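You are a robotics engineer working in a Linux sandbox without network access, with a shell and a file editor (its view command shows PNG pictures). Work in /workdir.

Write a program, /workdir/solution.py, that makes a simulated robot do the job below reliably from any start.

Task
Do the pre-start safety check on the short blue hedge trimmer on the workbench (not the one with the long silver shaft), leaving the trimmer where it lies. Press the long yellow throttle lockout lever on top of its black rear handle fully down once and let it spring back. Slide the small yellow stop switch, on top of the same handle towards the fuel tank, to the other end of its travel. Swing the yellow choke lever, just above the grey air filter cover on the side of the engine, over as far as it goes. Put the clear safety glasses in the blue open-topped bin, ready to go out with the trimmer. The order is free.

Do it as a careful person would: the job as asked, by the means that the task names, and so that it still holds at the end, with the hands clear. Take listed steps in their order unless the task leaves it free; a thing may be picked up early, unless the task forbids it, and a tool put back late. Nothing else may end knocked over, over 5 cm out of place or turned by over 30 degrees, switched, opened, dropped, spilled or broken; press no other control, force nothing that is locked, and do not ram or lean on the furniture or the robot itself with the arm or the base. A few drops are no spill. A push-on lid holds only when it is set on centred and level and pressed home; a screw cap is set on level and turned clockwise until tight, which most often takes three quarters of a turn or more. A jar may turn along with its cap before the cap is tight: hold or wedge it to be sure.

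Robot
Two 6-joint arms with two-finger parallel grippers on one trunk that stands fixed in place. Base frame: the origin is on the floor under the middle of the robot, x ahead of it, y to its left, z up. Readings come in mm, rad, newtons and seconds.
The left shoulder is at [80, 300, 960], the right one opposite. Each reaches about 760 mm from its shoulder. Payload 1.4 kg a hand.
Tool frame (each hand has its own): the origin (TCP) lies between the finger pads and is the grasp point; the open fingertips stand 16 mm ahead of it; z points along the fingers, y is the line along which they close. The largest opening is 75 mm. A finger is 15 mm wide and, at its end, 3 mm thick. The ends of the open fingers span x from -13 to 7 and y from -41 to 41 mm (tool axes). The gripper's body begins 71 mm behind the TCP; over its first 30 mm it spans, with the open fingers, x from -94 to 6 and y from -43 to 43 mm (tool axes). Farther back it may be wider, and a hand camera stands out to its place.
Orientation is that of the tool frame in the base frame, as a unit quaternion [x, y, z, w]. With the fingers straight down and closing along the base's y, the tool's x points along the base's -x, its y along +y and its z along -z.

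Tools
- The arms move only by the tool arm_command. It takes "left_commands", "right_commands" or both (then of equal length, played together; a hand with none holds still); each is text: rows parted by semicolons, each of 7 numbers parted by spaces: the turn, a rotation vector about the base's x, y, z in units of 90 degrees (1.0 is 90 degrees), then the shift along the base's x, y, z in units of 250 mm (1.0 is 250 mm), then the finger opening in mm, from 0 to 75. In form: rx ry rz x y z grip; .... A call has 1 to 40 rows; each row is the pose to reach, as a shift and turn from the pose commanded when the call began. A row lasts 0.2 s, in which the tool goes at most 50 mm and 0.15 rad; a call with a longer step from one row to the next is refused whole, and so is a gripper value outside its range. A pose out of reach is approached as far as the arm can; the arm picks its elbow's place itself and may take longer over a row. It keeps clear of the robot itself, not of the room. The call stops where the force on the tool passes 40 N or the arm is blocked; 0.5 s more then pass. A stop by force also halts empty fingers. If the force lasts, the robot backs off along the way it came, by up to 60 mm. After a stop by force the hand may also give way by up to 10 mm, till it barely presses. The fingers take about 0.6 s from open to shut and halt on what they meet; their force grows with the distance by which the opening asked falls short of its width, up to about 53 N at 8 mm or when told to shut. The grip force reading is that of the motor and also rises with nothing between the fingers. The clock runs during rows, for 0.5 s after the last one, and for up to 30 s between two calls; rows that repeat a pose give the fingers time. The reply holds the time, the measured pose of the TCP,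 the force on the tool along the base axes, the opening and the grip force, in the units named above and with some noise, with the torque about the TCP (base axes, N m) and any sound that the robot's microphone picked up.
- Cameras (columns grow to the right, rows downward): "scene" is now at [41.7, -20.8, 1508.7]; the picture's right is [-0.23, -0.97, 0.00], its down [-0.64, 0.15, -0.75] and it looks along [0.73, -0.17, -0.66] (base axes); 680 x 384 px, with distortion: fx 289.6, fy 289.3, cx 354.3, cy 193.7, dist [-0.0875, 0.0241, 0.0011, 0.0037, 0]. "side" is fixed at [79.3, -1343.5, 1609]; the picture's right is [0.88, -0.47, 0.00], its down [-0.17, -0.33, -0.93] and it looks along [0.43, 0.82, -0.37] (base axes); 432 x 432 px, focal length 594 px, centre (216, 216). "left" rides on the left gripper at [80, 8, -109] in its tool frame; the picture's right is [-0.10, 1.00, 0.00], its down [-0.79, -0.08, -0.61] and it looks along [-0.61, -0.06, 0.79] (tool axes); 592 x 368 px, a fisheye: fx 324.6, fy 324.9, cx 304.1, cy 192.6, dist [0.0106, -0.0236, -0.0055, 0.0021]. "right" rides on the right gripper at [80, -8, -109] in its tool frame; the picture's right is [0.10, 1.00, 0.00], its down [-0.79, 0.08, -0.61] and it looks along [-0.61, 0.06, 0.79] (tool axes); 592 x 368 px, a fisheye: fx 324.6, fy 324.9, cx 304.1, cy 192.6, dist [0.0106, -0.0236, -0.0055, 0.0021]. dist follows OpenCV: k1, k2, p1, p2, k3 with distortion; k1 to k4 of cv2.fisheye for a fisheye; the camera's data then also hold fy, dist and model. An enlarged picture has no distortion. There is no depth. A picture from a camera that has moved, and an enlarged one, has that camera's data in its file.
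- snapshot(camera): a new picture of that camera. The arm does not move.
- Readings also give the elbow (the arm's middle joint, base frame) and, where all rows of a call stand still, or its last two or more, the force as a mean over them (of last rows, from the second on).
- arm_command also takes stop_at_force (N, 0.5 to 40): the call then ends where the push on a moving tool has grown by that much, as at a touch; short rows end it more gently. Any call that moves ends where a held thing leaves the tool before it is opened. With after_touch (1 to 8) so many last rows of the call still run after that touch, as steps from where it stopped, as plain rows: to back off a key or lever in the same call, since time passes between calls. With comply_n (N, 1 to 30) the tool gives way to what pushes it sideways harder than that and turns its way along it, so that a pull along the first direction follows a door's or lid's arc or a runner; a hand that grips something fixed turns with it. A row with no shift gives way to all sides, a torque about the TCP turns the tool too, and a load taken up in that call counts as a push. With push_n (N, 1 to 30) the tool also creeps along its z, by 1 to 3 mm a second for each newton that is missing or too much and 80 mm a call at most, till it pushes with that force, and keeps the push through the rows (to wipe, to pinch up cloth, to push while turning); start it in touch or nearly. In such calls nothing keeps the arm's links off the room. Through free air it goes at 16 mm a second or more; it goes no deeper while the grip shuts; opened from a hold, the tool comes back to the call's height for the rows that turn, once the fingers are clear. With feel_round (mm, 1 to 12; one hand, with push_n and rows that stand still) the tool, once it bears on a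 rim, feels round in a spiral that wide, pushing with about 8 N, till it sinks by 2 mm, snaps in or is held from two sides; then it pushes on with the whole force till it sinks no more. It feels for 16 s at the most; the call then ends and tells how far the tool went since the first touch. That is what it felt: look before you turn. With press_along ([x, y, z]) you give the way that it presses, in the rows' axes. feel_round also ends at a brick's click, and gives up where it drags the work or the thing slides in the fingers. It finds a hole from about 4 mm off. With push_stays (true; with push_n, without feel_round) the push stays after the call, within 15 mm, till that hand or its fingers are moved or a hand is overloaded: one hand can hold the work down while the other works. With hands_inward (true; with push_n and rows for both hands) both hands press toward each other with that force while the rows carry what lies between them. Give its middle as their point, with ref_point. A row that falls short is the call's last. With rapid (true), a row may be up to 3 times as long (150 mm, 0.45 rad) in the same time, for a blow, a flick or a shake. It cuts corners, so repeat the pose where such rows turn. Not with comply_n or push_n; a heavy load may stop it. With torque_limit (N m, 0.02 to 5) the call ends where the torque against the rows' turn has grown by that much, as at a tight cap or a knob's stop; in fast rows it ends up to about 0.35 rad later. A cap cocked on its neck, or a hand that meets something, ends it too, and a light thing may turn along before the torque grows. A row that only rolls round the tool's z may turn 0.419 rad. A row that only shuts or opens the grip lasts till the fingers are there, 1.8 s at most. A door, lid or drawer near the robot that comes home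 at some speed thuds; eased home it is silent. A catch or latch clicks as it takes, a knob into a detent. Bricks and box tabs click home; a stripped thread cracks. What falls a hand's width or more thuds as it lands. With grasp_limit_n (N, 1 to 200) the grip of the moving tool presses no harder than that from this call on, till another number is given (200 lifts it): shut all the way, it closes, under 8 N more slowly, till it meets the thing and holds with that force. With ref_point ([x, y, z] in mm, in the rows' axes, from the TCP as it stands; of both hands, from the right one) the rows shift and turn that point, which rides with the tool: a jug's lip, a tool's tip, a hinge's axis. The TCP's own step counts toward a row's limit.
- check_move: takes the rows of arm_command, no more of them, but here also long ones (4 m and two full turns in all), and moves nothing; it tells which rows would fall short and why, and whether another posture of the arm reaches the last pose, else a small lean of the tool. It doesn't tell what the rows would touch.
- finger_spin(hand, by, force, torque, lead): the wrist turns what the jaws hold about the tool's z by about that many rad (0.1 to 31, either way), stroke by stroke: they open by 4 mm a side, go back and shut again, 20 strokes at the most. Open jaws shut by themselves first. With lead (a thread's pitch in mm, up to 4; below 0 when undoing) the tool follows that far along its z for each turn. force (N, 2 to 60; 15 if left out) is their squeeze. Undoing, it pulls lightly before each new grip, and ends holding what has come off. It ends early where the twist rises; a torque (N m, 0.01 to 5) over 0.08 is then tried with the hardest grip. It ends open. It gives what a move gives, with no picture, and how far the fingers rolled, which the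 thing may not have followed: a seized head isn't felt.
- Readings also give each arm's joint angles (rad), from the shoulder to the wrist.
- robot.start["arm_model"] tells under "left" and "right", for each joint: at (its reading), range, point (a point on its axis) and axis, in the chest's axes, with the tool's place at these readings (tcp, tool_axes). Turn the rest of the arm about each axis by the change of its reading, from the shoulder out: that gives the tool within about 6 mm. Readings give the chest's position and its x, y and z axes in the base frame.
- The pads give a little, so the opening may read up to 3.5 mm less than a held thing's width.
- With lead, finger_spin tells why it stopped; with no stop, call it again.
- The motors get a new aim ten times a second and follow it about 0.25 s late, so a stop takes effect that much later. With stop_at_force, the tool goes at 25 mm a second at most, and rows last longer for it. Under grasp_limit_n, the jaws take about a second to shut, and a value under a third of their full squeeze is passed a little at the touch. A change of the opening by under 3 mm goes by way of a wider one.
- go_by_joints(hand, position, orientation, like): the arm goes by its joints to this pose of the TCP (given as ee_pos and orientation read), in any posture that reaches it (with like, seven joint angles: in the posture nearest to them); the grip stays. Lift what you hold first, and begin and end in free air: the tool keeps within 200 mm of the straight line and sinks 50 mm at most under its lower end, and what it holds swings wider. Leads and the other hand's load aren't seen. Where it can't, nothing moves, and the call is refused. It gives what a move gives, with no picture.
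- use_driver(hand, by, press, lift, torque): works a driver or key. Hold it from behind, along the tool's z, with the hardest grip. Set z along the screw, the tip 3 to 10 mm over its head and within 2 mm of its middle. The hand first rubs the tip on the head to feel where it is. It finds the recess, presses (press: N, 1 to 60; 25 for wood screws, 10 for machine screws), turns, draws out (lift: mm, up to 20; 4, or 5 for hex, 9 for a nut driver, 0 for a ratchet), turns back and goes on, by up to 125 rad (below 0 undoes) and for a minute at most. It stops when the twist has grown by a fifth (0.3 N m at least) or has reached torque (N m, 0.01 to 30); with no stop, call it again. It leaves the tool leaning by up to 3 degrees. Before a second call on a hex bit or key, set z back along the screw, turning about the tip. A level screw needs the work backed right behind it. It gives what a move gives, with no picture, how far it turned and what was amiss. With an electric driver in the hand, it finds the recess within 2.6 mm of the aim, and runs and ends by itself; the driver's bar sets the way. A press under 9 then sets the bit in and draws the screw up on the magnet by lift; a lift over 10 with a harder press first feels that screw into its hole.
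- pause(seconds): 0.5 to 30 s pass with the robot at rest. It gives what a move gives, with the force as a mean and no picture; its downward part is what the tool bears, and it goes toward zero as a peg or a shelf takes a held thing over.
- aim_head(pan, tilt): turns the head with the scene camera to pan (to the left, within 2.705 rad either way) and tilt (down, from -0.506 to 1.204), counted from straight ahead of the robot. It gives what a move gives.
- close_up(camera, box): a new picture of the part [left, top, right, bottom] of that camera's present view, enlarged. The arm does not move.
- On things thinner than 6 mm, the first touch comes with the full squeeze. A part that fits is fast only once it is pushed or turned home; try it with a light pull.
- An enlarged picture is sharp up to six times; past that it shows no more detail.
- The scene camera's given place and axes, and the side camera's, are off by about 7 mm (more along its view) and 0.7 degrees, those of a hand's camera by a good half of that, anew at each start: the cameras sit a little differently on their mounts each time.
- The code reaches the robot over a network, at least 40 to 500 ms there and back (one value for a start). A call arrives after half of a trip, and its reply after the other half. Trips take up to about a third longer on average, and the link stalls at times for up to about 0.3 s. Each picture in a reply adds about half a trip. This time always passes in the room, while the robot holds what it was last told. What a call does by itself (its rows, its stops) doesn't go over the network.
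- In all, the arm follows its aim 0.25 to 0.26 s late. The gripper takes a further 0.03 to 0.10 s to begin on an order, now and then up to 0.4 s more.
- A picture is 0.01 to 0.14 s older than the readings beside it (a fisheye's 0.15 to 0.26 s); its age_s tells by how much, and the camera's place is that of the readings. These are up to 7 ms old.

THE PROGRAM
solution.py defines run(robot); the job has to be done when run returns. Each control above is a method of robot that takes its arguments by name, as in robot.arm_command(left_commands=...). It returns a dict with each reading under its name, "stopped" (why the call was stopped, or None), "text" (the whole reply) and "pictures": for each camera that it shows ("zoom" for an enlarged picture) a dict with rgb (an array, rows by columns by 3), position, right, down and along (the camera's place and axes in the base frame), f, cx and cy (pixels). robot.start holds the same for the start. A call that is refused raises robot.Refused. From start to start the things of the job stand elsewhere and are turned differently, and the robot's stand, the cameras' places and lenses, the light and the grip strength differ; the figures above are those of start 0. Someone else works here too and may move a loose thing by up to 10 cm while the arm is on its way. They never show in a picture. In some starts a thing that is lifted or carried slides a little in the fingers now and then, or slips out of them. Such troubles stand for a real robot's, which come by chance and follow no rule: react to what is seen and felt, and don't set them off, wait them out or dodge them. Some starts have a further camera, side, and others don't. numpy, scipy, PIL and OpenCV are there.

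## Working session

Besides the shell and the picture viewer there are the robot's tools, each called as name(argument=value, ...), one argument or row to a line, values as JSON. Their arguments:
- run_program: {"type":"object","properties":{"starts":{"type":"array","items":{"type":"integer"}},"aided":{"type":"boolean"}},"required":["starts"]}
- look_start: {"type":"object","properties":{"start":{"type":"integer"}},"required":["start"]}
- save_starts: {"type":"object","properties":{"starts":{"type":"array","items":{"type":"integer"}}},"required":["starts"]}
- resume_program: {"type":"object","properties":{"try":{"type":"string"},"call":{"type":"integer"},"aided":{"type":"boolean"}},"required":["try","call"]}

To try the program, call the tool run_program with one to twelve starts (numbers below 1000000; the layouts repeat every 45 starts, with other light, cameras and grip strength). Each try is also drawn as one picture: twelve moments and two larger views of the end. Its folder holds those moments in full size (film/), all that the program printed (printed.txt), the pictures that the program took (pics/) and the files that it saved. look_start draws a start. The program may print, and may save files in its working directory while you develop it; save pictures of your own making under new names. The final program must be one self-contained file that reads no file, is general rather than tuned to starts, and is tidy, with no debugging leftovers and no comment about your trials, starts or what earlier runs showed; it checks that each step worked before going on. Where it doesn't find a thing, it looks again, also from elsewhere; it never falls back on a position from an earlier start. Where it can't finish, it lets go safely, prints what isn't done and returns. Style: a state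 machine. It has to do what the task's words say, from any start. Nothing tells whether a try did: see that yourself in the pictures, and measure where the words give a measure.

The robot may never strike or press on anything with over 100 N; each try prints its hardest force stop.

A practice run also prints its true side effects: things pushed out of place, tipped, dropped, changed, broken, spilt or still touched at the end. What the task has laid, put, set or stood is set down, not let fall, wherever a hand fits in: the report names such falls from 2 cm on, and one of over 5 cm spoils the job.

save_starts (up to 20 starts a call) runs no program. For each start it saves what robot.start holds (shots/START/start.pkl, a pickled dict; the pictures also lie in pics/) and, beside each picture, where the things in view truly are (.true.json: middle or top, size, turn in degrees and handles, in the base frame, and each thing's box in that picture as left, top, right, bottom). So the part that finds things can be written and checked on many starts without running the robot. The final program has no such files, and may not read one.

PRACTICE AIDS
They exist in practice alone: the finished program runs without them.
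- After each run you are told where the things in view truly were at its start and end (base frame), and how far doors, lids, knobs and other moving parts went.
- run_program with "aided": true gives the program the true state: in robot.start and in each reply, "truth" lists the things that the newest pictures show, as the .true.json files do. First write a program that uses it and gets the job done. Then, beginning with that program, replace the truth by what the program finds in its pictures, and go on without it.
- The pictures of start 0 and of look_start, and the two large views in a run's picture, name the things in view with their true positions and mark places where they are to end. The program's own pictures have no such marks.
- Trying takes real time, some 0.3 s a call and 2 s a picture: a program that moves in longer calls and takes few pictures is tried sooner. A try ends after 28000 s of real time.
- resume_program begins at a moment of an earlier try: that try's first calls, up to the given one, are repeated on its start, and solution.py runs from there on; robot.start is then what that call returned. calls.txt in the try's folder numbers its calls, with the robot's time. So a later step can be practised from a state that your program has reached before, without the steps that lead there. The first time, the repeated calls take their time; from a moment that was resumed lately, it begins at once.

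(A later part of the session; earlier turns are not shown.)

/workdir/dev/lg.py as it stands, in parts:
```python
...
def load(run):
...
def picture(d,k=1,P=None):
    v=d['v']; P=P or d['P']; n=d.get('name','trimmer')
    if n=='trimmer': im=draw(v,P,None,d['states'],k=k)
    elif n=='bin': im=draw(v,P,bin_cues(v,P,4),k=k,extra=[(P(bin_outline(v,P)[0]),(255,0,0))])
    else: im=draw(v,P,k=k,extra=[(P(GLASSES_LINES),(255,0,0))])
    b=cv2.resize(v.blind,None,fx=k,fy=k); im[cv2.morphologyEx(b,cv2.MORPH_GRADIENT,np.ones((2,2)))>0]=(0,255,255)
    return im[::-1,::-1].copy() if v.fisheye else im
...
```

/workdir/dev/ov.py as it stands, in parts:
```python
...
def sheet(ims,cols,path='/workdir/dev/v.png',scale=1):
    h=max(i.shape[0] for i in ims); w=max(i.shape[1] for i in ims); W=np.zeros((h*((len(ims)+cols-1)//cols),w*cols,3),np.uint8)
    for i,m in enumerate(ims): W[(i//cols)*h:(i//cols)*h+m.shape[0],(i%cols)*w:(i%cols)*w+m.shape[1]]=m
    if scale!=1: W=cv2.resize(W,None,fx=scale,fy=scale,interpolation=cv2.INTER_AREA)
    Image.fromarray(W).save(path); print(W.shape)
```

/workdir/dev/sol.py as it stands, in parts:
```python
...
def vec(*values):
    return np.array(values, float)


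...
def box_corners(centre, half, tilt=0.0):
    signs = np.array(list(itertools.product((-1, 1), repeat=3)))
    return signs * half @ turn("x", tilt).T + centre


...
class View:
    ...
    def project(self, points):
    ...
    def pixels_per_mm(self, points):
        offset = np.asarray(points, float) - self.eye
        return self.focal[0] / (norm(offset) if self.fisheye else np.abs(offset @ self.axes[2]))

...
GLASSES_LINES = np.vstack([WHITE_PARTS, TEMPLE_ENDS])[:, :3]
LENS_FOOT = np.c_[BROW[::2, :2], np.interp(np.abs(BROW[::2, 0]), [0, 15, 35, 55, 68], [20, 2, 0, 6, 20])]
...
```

```bash
cd /workdir/dev; c() { sed 's/  */ /g; s/\.0,/,/g; s/\.0\]/]/g; s/\. / /g; s/\.\]/]/g' | cut -c1-130; }; sed -n '/^plan/,/TROUBLE/p' ../runs/027_start15/notes.txt | head -14| c; sed -n '/^plan/,/TROUBLE/p' ../runs/027_start23/notes.txt | head -14| c;  sed -n '/^plan/,/TROUBLE/p' ../runs/027_start44/notes.txt | head -6| c; grep -B2 "spring" ../runs/027_start{15,44}/notes.txt | c; cat > lh.py <<'E'
from lg import *
ims=[]; cache={}
for a in sys.argv[1:]:
    run,i=a.split(':'); run=run.replace('_','_start'); L=cache.setdefault(run,None) or load(run); cache[run]=L
    for i in i.split(','):
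        im=picture(L[int(i)]); im=cv2.resize(im,(494,307),interpolation=cv2.INTER_AREA); cv2.putText(im,run[9:]+':'+i,(5,20),0,.6,(255,255,0),2); ims.append(im)
sheet(ims,3)
E
python3 lh.py 027_15:5,6,28 027_23:5,6 027_44:4,5,10 027_31:8
```

```text
plan 673 14 [19, 29, 41, 26, 37, 41] x=53 lean=20 q=[-28, 9, 109, 45, 46, 92] -> fall=-0 low=2 tilt=11 clear=15 q=[-67, 57, 34, 51
 travel right 27 [ 57 17 34 258]
 L4 g 0.83 j=13/5 tip=[81 49 69] gap=24
 L5 g 0.79 j=3/0 tip=[68 12 43] gap=24
 L6 g 0.74 j=1/1 tip=[ 55 -14 24] gap=24
 err [-3.1 2.6 -4.2]
TROUBLE the hand could not be lined up with the glasses
plan 668 29 [39, 42, 40, 38, 42, 40] x=-53 lean=0 q=[-69, -3, 120, 34, -35, -46] -> fall=33 low=1 tilt=48 clear=13 q=[-78, 50, 33,
 travel right 18 [ 74 80 32 150]
 L11 g 0.93 j=12/3 tip=[-83 34 67] gap=24
 L12 g 0.90 j=3/0 tip=[-69 8 42] gap=24
 L13 g 0.72 j=1/1 tip=[-49 -7 19] gap=24
gap 4.1
 load 4.1 [([296, -573, 994], 22, 9, [967, 1021]), ([167, -877, 982], 112, 0, [920, 1045])]
plan 201 33 [62, 61, 65, 67, 71, 70] x=53 lean=30 q=[26, 39, 65, 45, -11, -85] -> fall=33 low=1 tilt=54 clear=7 q=[-8, 59, 32, 21,
 travel right 28 [ 61 27 19 174]
 L4 g 0.84 j=4/0 tip=[17 15 86] gap=24
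 L5 g 0.88 j=3/2 tip=[38 -3 50] gap=24
TROUBLE the hand could not be lined up with the glasses
plan 227 35 [61, 60, 65, 67, 71, 69] x=53 lean=30 q=[27, 38, 66, 46, -13, -89] -> fall=33 low=1 tilt=55 clear=7 q=[-9, 59, 32, 19,
 travel right 30 [ 70 45 27 135]
 L10 g 0.79 j=5/2 tip=[22 5 87] gap=24
 L11 g 0.81 j=2/1 tip=[38 0 47] gap=24
TROUBLE the hand could not be lined up with the glasses
plan 261 37 [63, 62, 61, 75, 83, 68] x=-53 lean=0 q=[12, 25, 88, 27, -22, -25] -> fall=50 low=7 tilt=65 clear=6 q=[-9, 53, 33, 43,
 travel right 18 [ 74 102 32 132]
 L16 g 0.84 j=6/5 tip=[-95 29 70] gap=24
 L17 g 0.87 j=1/1 tip=[-67 10 45] gap=24
plan 307 3 [74, 76, 84] x=53 lean=20 q=[6, 44, 61, 30, -19, -45] -> fall=48 low=6 tilt=63 clear=7 q=[-12, 53, 32, 44, -4, 87]
 travel right 15 [58 89 42 -0]
 L4 g 0.53 j=16/6 tip=[104 10 90] gap=24
 L5 g 0.41 LOST j=4/1 tip=[65 5 41] gap=24
TROUBLE the glasses could not be recognised from the hand
plan 331 3 [69, 76, 86] x=53 lean=20 q=[6, 44, 61, 30, -19, -45] -> fall=44 low=4 tilt=60 clear=6 q=[-6, 52, 33, 47, 6, 93]
../runs/027_start15/notes.txt-gap 35.0 True {'lockout': 9, 'stop': -0, 'choke': -0, 'throttle': -0.0}
../runs/027_start15/notes.txt- L28 t 47/51 j=4/0 tip=[-52 153 113] gap=62 -0.0 0.0 -0.0 -0.0
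../runs/027_start15/notes.txt:TROUBLE the lockout lever was not seen to spring back
--
../runs/027_start44/notes.txt-gap 35.4 True {'lockout': 9, 'stop': -0, 'choke': 0, 'throttle': -0.0}
../runs/027_start44/notes.txt- L34 t 46/50 j=6/0 tip=[-47 138 106] gap=62 -0.0 0.0 0.0 -0.0
../runs/027_start44/notes.txt:TROUBLE the lockout lever was not seen to spring back
(921, 1482, 3)
```

View /workdir/dev/v.png

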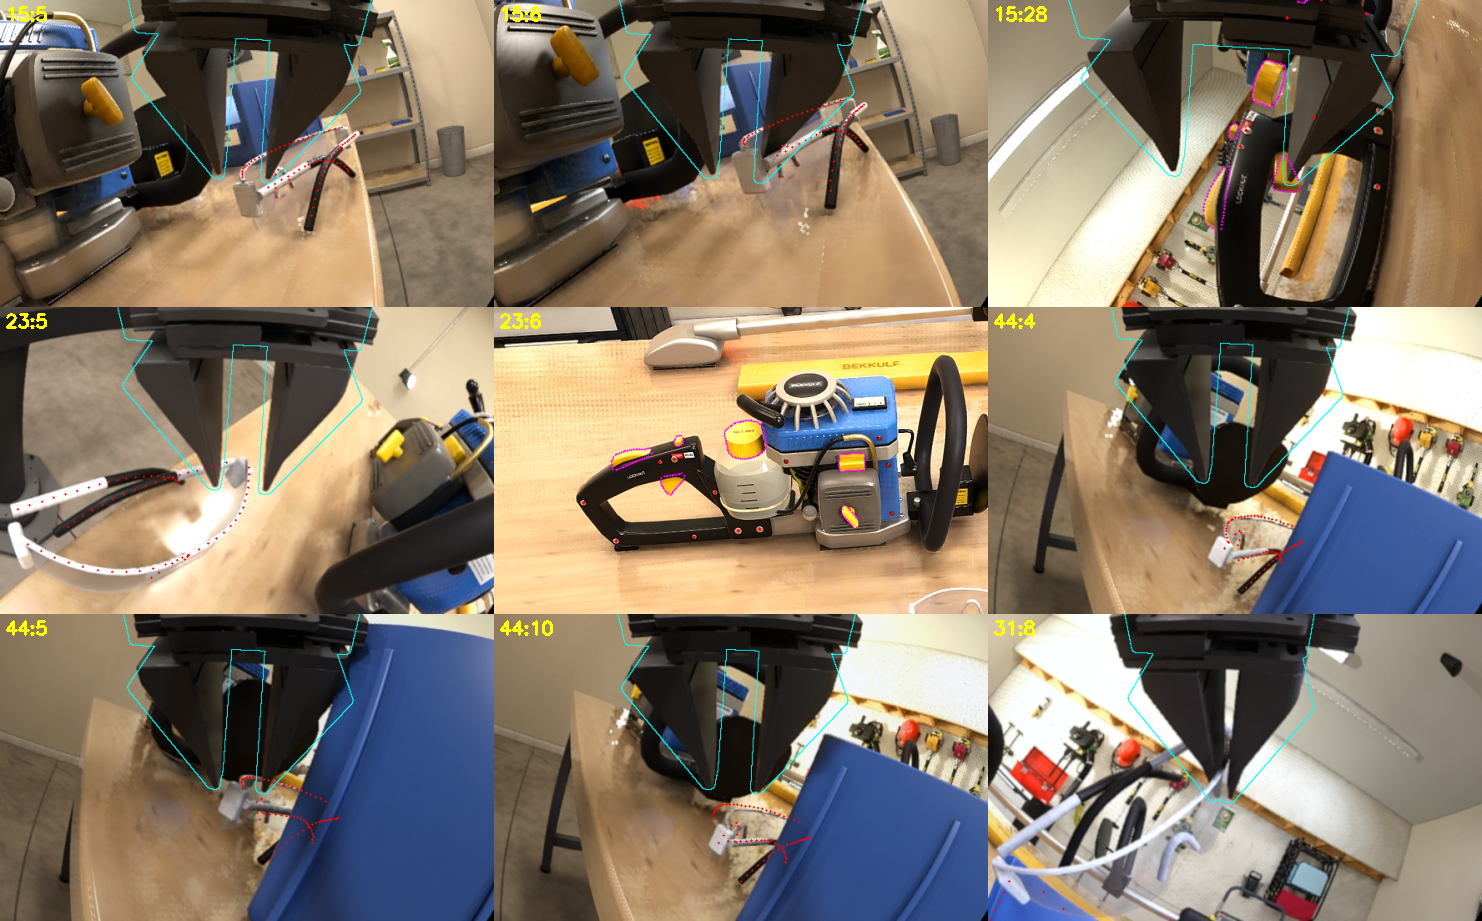

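```bash
cd /workdir/dev; cat > g2.py <<'E'
from lg import *
ims=[]
box=box_corners([69,16,31.5],[4.5,6,10.5])
for run,i,sx in (('027_start15',5,1),('027_start23',5,1),('027_start23',5,-1),('027_start23',3,1),('027_start31',4,1),('027_start31',4,-1),('027_start15',12,-1),('027_start38',4,-1)):
    d=load(run)[i]; v=d['v']; P=d['P']
    c=P(vec(58*sx,12,30)); p=v.project(c); w=int(85*v.pixels_per_mm(c))
    o=p-(w-1)/2; im=cv2.resize(cv2.getRectSubPix(v.rgb.astype(np.uint8),(w,w),p.tolist()),(360,360),interpolation=cv2.INTER_CUBIC); k=360/w
    f=lambda q:tuple(((q-o+.5)*k).astype(int).tolist())
    for q in v.project(P(GLASSES_LINES)): cv2.circle(im,f(q),2,(255,0,0),-1)
    for q in v.project(P(LENS_FOOT)): cv2.circle(im,f(q),2,(0,200,0),-1)
    B=v.project(P(box*[sx,1,1]))
    for a in range(8):
        for b in (1,2,4):
            if not a&b: cv2.line(im,f(B[a]),f(B[a|b]),(255,0,255),1)
    ims.append(im[::-1,::-1] if v.fisheye else im)
sheet(ims,4)
E
python3 g2.py
```

```text
(720, 1440, 3)
```

View /workdir/dev/v.png

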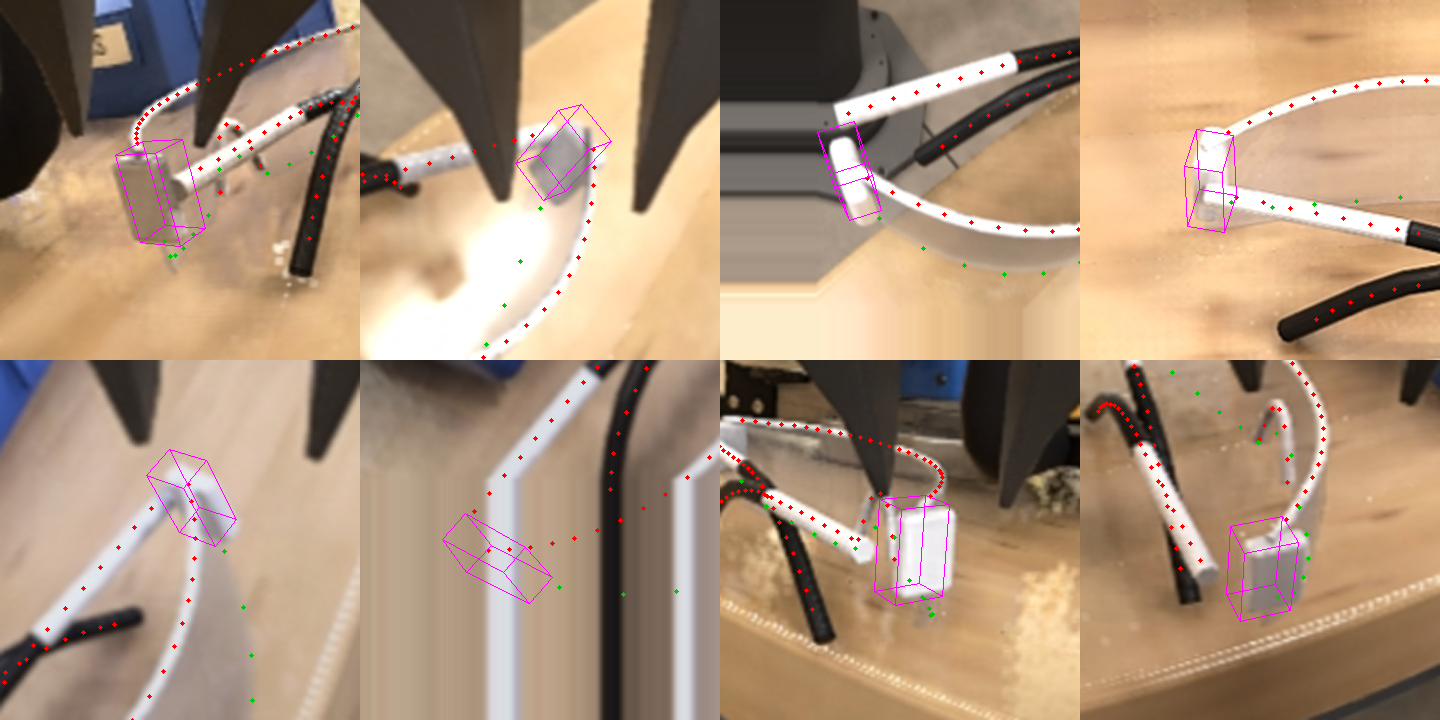

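```bash
cd /workdir; ls; ls dev dev/src; wc -l dev/src/*; cat dev/build.sh; cat dev/src/10_geom.py dev/src/15_fit.py
```

```text
__pycache__
dev
pics
runs
shots
solution.py
start0
dev:
ba.pkl
ba.py
ba0.pkl
bn0.py
bn1.py
bn2.py
bn3.py
build.sh
c1.py
c2.py
c3.py
c4.py
c5.py
c6.py
c7.py
carve.py
e1.py
e10.py
e2.py
e3.py
e4.py
e5.py
e6.py
e7.py
e8.py
e9.py
full.py
g2.py
gauge.py
gl.pkl
gl0.py
gl1.py
gl2.py
lay.py
lay2.py
lg.py
lh.py
lib0.py
lib1.py
lib2.py
m0.png
m1.png
m2.png
m3.png
mont.py
old_40_job.py
ov.py
pl0.py
pl1.py
reach.py
reach2.py
reach3.py
reg.py
screws.pkl
screws.py
sfm.py
sfm2.py
sfm3.py
sfm4.py
sfm_m.pkl
sfm_x.pkl
shapes.pkl
shp.py
sm.py
sol.py
src
src_024
t.py
t1.py
t2.py
t3.py
t4.py
t5.py
t6.py
t7.py
tab.py
truth.py
v.png
vp.py
vw.py
xc.py

dev/src:
10_geom.py
15_fit.py
20_trimmer.py
25_things.py
30_arm.py
35_find.py
38_plan.py
39_controls.py
50_job.py
90_dev.py
  236 dev/src/10_geom.py
  130 dev/src/15_fit.py
   95 dev/src/20_trimmer.py
  104 dev/src/25_things.py
  241 dev/src/30_arm.py
  193 dev/src/35_find.py
  107 dev/src/38_plan.py
   38 dev/src/39_controls.py
  387 dev/src/50_job.py
   23 dev/src/90_dev.py
 1554 total
#!/bin/bash
# usage: build.sh [experiment.py]  (keeps #DEV lines)   |   build.sh final
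cd /workdir/dev
if [ "$1" = final ]; then cat src/*.py | grep -v '#DEV' > ../solution.py
else cat src/*.py $1 > ../solution.py; fi
cat src/*.py > sol.py
python3 -m py_compile ../solution.py
import collections
import contextlib
import functools
import itertools

import cv2
import numpy as np
from scipy.interpolate import CubicSpline
from scipy.spatial.transform import Rotation

UP = np.array([0.0, 0.0, 1.0])
BENCH_Z = 920.0


class Trouble(Exception):
    """A step could not be carried out."""


# ---------------------------------------------------------------- geometry

def vec(*values):
    return np.array(values, float)


def norm(v):
    return np.linalg.norm(v, axis=-1)


def unit(v):
    return v / np.maximum(norm(v), 1e-9)[..., None]


def rotation(rotvec):
    return cv2.Rodrigues(np.asarray(rotvec, float))[0]


def rotvec_of(matrix):
    return Rotation.from_matrix(matrix).as_rotvec()


def turn(axis, degrees):
    """The matrix of a turn about an axis; a stack of them for an array of angles."""
    cross = np.cross(np.eye(3), np.eye(3)["xyz".index(axis)])
    angle = np.radians(degrees)[..., None, None]
    return np.eye(3) + np.sin(angle) * cross + (1 - np.cos(angle)) * (cross @ cross)


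def apply(matrices, vectors):
    return np.einsum("...ij,...j->...i", matrices, vectors)


def orthonormal(matrix):
    u, _, vt = np.linalg.svd(np.asarray(matrix, float))
    return u @ vt


def bearing(v):
    return np.degrees(np.arctan2(v[..., 1], v[..., 0]))


def tool_axes(heading, dip, roll=0.0):
    """Fingers pointing along `heading`, `dip` below level; at roll 0 the camera hangs below."""
    return turn("z", heading) @ turn("y", 90 + dip) @ turn("z", roll)


class Pose:
    """A rigid placement, or a stack of them; calling it takes points from its frame to the outer one."""

    def __init__(self, axes, origin):
        self.R = np.asarray(axes, float)
        self.p = np.asarray(origin, float)

    def __call__(self, points):
        points = np.asarray(points, float)
        return points @ self.R.swapaxes(-1, -2) + (self.p if points.ndim == 1 else self.p[..., None, :])

    def __matmul__(self, other):
        return Pose(self.R @ other.R, apply(self.R, other.p) + self.p)

    def __getitem__(self, index):
        return Pose(self.R[index], self.p[index])

    def local(self, points):
        return (np.asarray(points, float) - self.p) @ self.R

    def inverse(self):
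        return Pose(self.R.T, -self.p @ self.R)

    def shifted(self, shift):
        return Pose(self.R, self.p + shift)

    def backed(self, distance):
        return self.shifted(-distance * self.R[..., 2])

    def turned(self, matrix, about):
        return Pose(matrix @ self.R, about + matrix @ (self.p - about))

    @property
    def yaw(self):
        return bearing(self.R[:, 0])


def box_corners(centre, half, tilt=0.0):
    signs = np.array(list(itertools.product((-1, 1), repeat=3)))
    return signs * half @ turn("x", tilt).T + centre


def box_distance(points, boxes):
    """Signed distance from each point to the nearest of the boxes [x0, x1, y0, y1, z0, z1]."""
    nearest, coordinates = np.inf, np.moveaxis(points, -1, 0)
    for box in boxes:
        out = [np.maximum(low - c, c - high) for c, (low, high) in zip(coordinates, box.reshape(3, 2))]
        apart = np.sqrt(sum(np.maximum(o, 0) ** 2 for o in out))
        nearest = np.minimum(nearest, apart + np.minimum(np.maximum.reduce(out), 0))
    return nearest


def behind_boxes(eye, points, boxes):
    """Which of the points the boxes hide from the eye."""
    ray = (points - eye)[:, None, :] + 1e-9
    a, b = (boxes[:, 0::2] - eye) / ray, (boxes[:, 1::2] - eye) / ray
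    enter, leave = np.minimum(a, b).max(-1), np.maximum(a, b).min(-1)
    return ((enter < leave) & (enter > 0) & (enter < 1)).any(-1)


# ---------------------------------------------------------------- pictures

class View:
    """A picture together with the camera that took it."""

    def __init__(self, picture):
        self.rgb = np.asarray(picture["rgb"], np.float32)
        self.size = np.array(self.rgb.shape[1::-1])
        self.eye = np.array(picture["position"], float)
        self.axes = orthonormal([picture["right"], picture["down"], picture["along"]])
        self.focal = vec(picture["f"], picture.get("fy", picture["f"]))
        self.centre = vec(picture["cx"], picture["cy"])
        self.fisheye = picture.get("model") == "fisheye"
        self.dist = np.array(picture.get("dist", np.zeros(5)), float)
        self.blind = np.zeros(self.rgb.shape[:2], np.uint8)

    def yellow_edges(self):
        return edge_rating((self.rgb[..., :2].min(-1) - self.rgb[..., 2]) / 12, yellowness(self.rgb))

    def blue_edges(self):
        return edge_rating((self.rgb[..., 2] - self.rgb[..., 0]) / 12, blueness(self.rgb))

    def project(self, points):
        x, y, z = np.moveaxis((np.asarray(points, float) - self.eye) @ self.axes.T, -1, 0)
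        if self.fisheye:
            r = np.hypot(x, y) + 1e-9
            angle = np.arctan2(r, z)
            scale = angle * np.polyval([*self.dist[3::-1], 1], np.minimum(angle, 1.3) ** 2) / r
            u, v = x * scale, y * scale
        else:
            k1, k2, p1, p2, k3 = self.dist
            x, y = (np.clip(c / np.maximum(z, 1e-3), -3, 3) for c in (x, y))
            r2 = x * x + y * y
            radial = np.polyval([k3, k2, k1, 1], np.minimum(r2, 3))
            u = x * radial + 2 * p1 * x * y + p2 * (r2 + 2 * x * x)
            v = y * radial + p1 * (r2 + 2 * y * y) + 2 * p2 * x * y
        return np.stack([u, v], -1) * self.focal + self.centre

    def rays(self, pixels):
        flat = ((np.asarray(pixels, float) - self.centre) / self.focal).reshape(-1, 1, 2)
        undistort = cv2.fisheye.undistortPoints if self.fisheye else cv2.undistortPoints
        flat = undistort(flat, np.eye(3), self.dist).reshape(-1, 2)
        return unit(np.c_[flat, np.ones(len(flat))] @ self.axes)

    def on_level(self, pixels, z):
        """Where the rays through the pixels meet the level plane at height z."""
        rays = self.rays(pixels)
        return self.eye + rays * ((z - self.eye[2]) / np.minimum(rays[:, 2], -1e-3))[:, None]

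    def facing(self, point):
        """The camera's axes, turned to look at the point."""
        along = unit(point - self.eye)
        right = unit(np.cross(self.axes[1], along))
        return np.array([right, np.cross(along, right), along])

    def pixels_per_mm(self, points):
        offset = np.asarray(points, float) - self.eye
        return self.focal[0] / (norm(offset) if self.fisheye else np.abs(offset @ self.axes[2]))

    def silhouette(self, corners, radius):
        """A mask of the convex body that has these corners and is rounded by the radius."""
        mask, hull = np.zeros_like(self.blind), cv2.convexHull((16 * self.project(corners)).astype(np.int32))
        cv2.fillConvexPoly(mask, hull, 1, shift=4)
        return cv2.polylines(mask, [hull], True, 1, max(1, int(2 * radius * self.pixels_per_mm(corners[0]))), shift=4)

    def shows(self, pixels, margin=2):
        inside = ((pixels >= margin) & (pixels <= self.size - 1 - margin)).all(-1)
        return inside & (sample(self.blind, pixels, cv2.INTER_NEAREST) == 0)


def sample(image, pixels, how=cv2.INTER_LINEAR):
    """The image's values at an array of pixel positions; zero outside it."""
    shape, count = pixels.shape[:-1], pixels[..., 0].size
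    grid = np.zeros(((count // 1000 + 1) * 1000, 2), np.float32)
    grid[:count] = pixels.reshape(-1, 2)
    values = cv2.remap(image, grid.reshape(-1, 1000, 2), None, how)
    return values.reshape(-1, *image.shape[2:])[:count].reshape(shape + image.shape[2:])


def ramp(values, low, high):
    return np.clip((values - low) / (high - low), 0, 1).astype(np.float32)


def blur(image, sigma):
    return cv2.GaussianBlur(image, (0, 0), sigma)


def yellowness(rgb):
    r, g, b = np.moveaxis(rgb, -1, 0)
    return ramp((np.minimum(r, g) - b) / (g + 12), 0.42, 0.6) * ramp(g / (r + 5), 0.5, 0.6)


def blueness(rgb):
    r, _, b = np.moveaxis(rgb, -1, 0)
    return ramp((b - r) / (b + 15), 0.12, 0.3)


def darkness(rgb):
    value = rgb.max(-1)
    return ramp(value / np.percentile(value, 80), 0.4, 0.22)


def peak_of(scores):
    """The (column, row) of the highest score, to a fraction of a cell, or None at the border."""
    row, col = np.unravel_index(scores.argmax(), scores.shape)
    if not (0 < row < scores.shape[0] - 1 and 0 < col < scores.shape[1] - 1):
        return None
    lines = scores[row, col - 1:col + 2], scores[row - 1:row + 2, col]
    return vec(col, row) + [0.5 * (a - c) / min(a - 2 * b + c, -1e-9) for a, b, c in lines]


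# ---------------------------------------------------------------- fitting models to pictures
#
# A "mark" is (image, points): the image is high where those points of a thing should show.
# A "cue" is a row [x, y, z, nu, nv, place, weight]: this point of the thing was seen at that
# place along the picture's direction (nu, nv).

def grid_of(*axes):
    return np.stack(np.meshgrid(*axes, indexing="ij"), -1).reshape(-1, len(axes))


def span(reach, step):
    return np.arange(-(reach // step), reach // step + 0.5) * step


def best_match(view, marks, pose, shifts, yaws=(0,)):
    """Tries the pose with every shift and yaw; returns the best one and its score (up to 1)."""
    best, top = pose, -np.inf
    for yaw in yaws:
        turned = Pose(turn("z", yaw) @ pose.R, pose.p)
        scores = 0
        for image, points in marks:
            pixels = view.project(turned(points) + shifts[:, None])
            scores += np.where(view.shows(pixels), sample(image, pixels), 0.2).mean(1) / len(marks)
        if scores.max() > top:
            best, top = turned.shifted(shifts[scores.argmax()]), scores.max()
    return best, top


def search_bench(view, marks, pose, shifts, yaws, step):
    """As best_match, then closing in on the best placement from a grid `step` mm wide."""
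    pose, score = best_match(view, marks, pose, shifts, yaws)
    for size in (step / 2, step / 5):
        shifts = grid_of(span(3 * size, size), span(3 * size, size), [0])
        pose, score = best_match(view, marks, pose, shifts, span(3, 1) * size / step * 5)
    return pose, score


def outline(view, pose, corners, spacing=2.5):
    """Points on the silhouette of a convex part, with their outward directions in the picture."""
    pixels = view.project(pose(corners))
    hull = cv2.convexHull(pixels.astype(np.float32), returnPoints=False).ravel()
    starts, ends = corners[hull], corners[np.roll(hull, -1)]
    lengths = norm(pixels[np.roll(hull, -1)] - pixels[hull]) / view.pixels_per_mm(pose(starts))
    along = np.arange(spacing / 2, lengths.sum(), spacing)
    side = np.searchsorted(np.cumsum(lengths), along)
    share = 1 - (np.cumsum(lengths)[side] - along) / lengths[side]
    points = starts[side] + (ends - starts)[side] * share[:, None]
    return points, across(view, pose, points, unit(ends - starts)[side])


def across(view, pose, points, tangents):
    step = unit(view.project(pose(points + tangents)) - view.project(pose(points)))
    return step[:, ::-1] * [1, -1]


def line_cues(view, pose, points, normals, respond, reach, swell=0.0, weight=0.5):
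    """Looks along each normal for the peak of `respond`, which rates profiles of the picture."""
    if not len(points):
        return np.zeros((0, 7))
    scale = view.pixels_per_mm(pose(points))
    centres = view.project(pose(points)) + normals * (swell * scale)[:, None]
    pitch = max(0.5, np.median(scale) / 4)
    steps = span(reach * np.median(scale) + 7 * pitch, pitch)
    pixels = centres[:, None] + steps[:, None] * normals[:, None]
    rating = respond(pixels) * view.shows(pixels)
    rating = (rating * np.exp(-0.4 * (steps / steps[-1]) ** 2))[:, 5:-5]
    peak = rating[:, 1:-1].argmax(1)
    before, at, after = (rating[np.arange(len(peak)), peak + i] for i in range(3))
    found = (at > 1) & (at >= np.maximum(before, after))
    offset = steps[6 + peak] + pitch * 0.5 * (before - after) / np.minimum(before - 2 * at + after, -1e-6)
    place = (view.project(pose(points)) * normals).sum(1) + offset
    return np.c_[points, normals, place, np.full(len(place), weight)][found]


def edge_rating(strength, presence):
    """Rates the steps on a profile where a colour ends."""
    def respond(pixels):
        level, there = sample(strength, pixels), sample(presence, pixels)
        drop = np.roll(level, 2, 1) - np.roll(level, -2, 1)
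        return drop * (np.roll(there, 5, 1) - np.roll(there, -5, 1) > 0.4)
    return respond


def disc_cues(view, pose, discs, reach):
    """Finds bright or dark discs [x, y, z, radius, sign] that face along the thing's -x."""
    shade, cues = np.log(view.rgb[..., 1] + 10), []
    for *centre, radius, sign in discs:
        if not view.shows(view.project(pose(centre)), 8) or unit(centre - pose.local(view.eye))[0] < 0.55:
            continue
        inner, outer = span(1.7 * radius, 1 / 3), span(1.7 * radius + reach + 0.7, 1 / 3)
        patch = grid_of([0], outer, outer).reshape(len(outer), len(outer), 3)
        patch = sample(shade, np.clip(view.project(pose(centre + patch)), 0, view.size - 1))
        disc = sign * np.clip(2 * (radius - np.hypot(inner, inner[:, None])), -1, 1)
        scores = cv2.matchTemplate(patch, disc.astype(np.float32), cv2.TM_CCOEFF_NORMED)
        peak = peak_of(scores)
        if peak is not None and scores.max() > 0.68:
            dz, dy = (peak - (len(scores) - 1) / 2) / 3
            u, v = view.project(pose(centre + vec(0, dy, dz)))
            cues += [[*centre, 1, 0, u, 2.5], [*centre, 0, 1, v, 2.5]]
    return np.reshape(cues, (-1, 7))


def misfit(view, pose, cues):
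    """How far each cue lies from the model, in mm."""
    points = pose(cues[:, :3])
    return ((view.project(points) * cues[:, 3:5]).sum(1) - cues[:, 5]) / view.pixels_per_mm(points)


def refine(view, pose, find_cues, reaches, pivot, slack):
    """Fits the pose to the picture, letting it go by about `slack` (mm, degrees) about the pivot.

    Returns the pose and the cues that agree with it."""
    spread = np.repeat([slack[0], np.radians(slack[1])], 3)

    def moved(change):
        return pose.turned(rotation(change[3:] * spread[3:]), pivot).shifted(change[:3] * spread[:3])

    change = np.zeros(6)
    for reach in reaches:
        cues = find_cues(view, moved(change), reach)
        if len(cues) < 6:
            return pose, cues[:0]
        for width in reach * vec(1, 0.5, 0.3, 0.25, 0.25):
            errors = misfit(view, moved(change), cues)
            slope = np.stack([misfit(view, moved(change + 0.01 * e), cues) - errors for e in np.eye(6)], 1) * 100
            weights = (cues[:, 6] / max(0.5, reach / 4)) ** 2 / (1 + (errors / width) ** 2) ** 2
            change -= np.linalg.solve(slope.T * weights @ slope + np.eye(6), slope.T * weights @ errors + change)
    return moved(change), cues[np.abs(misfit(view, moved(change), cues)) < reaches[-1] / 2]
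```

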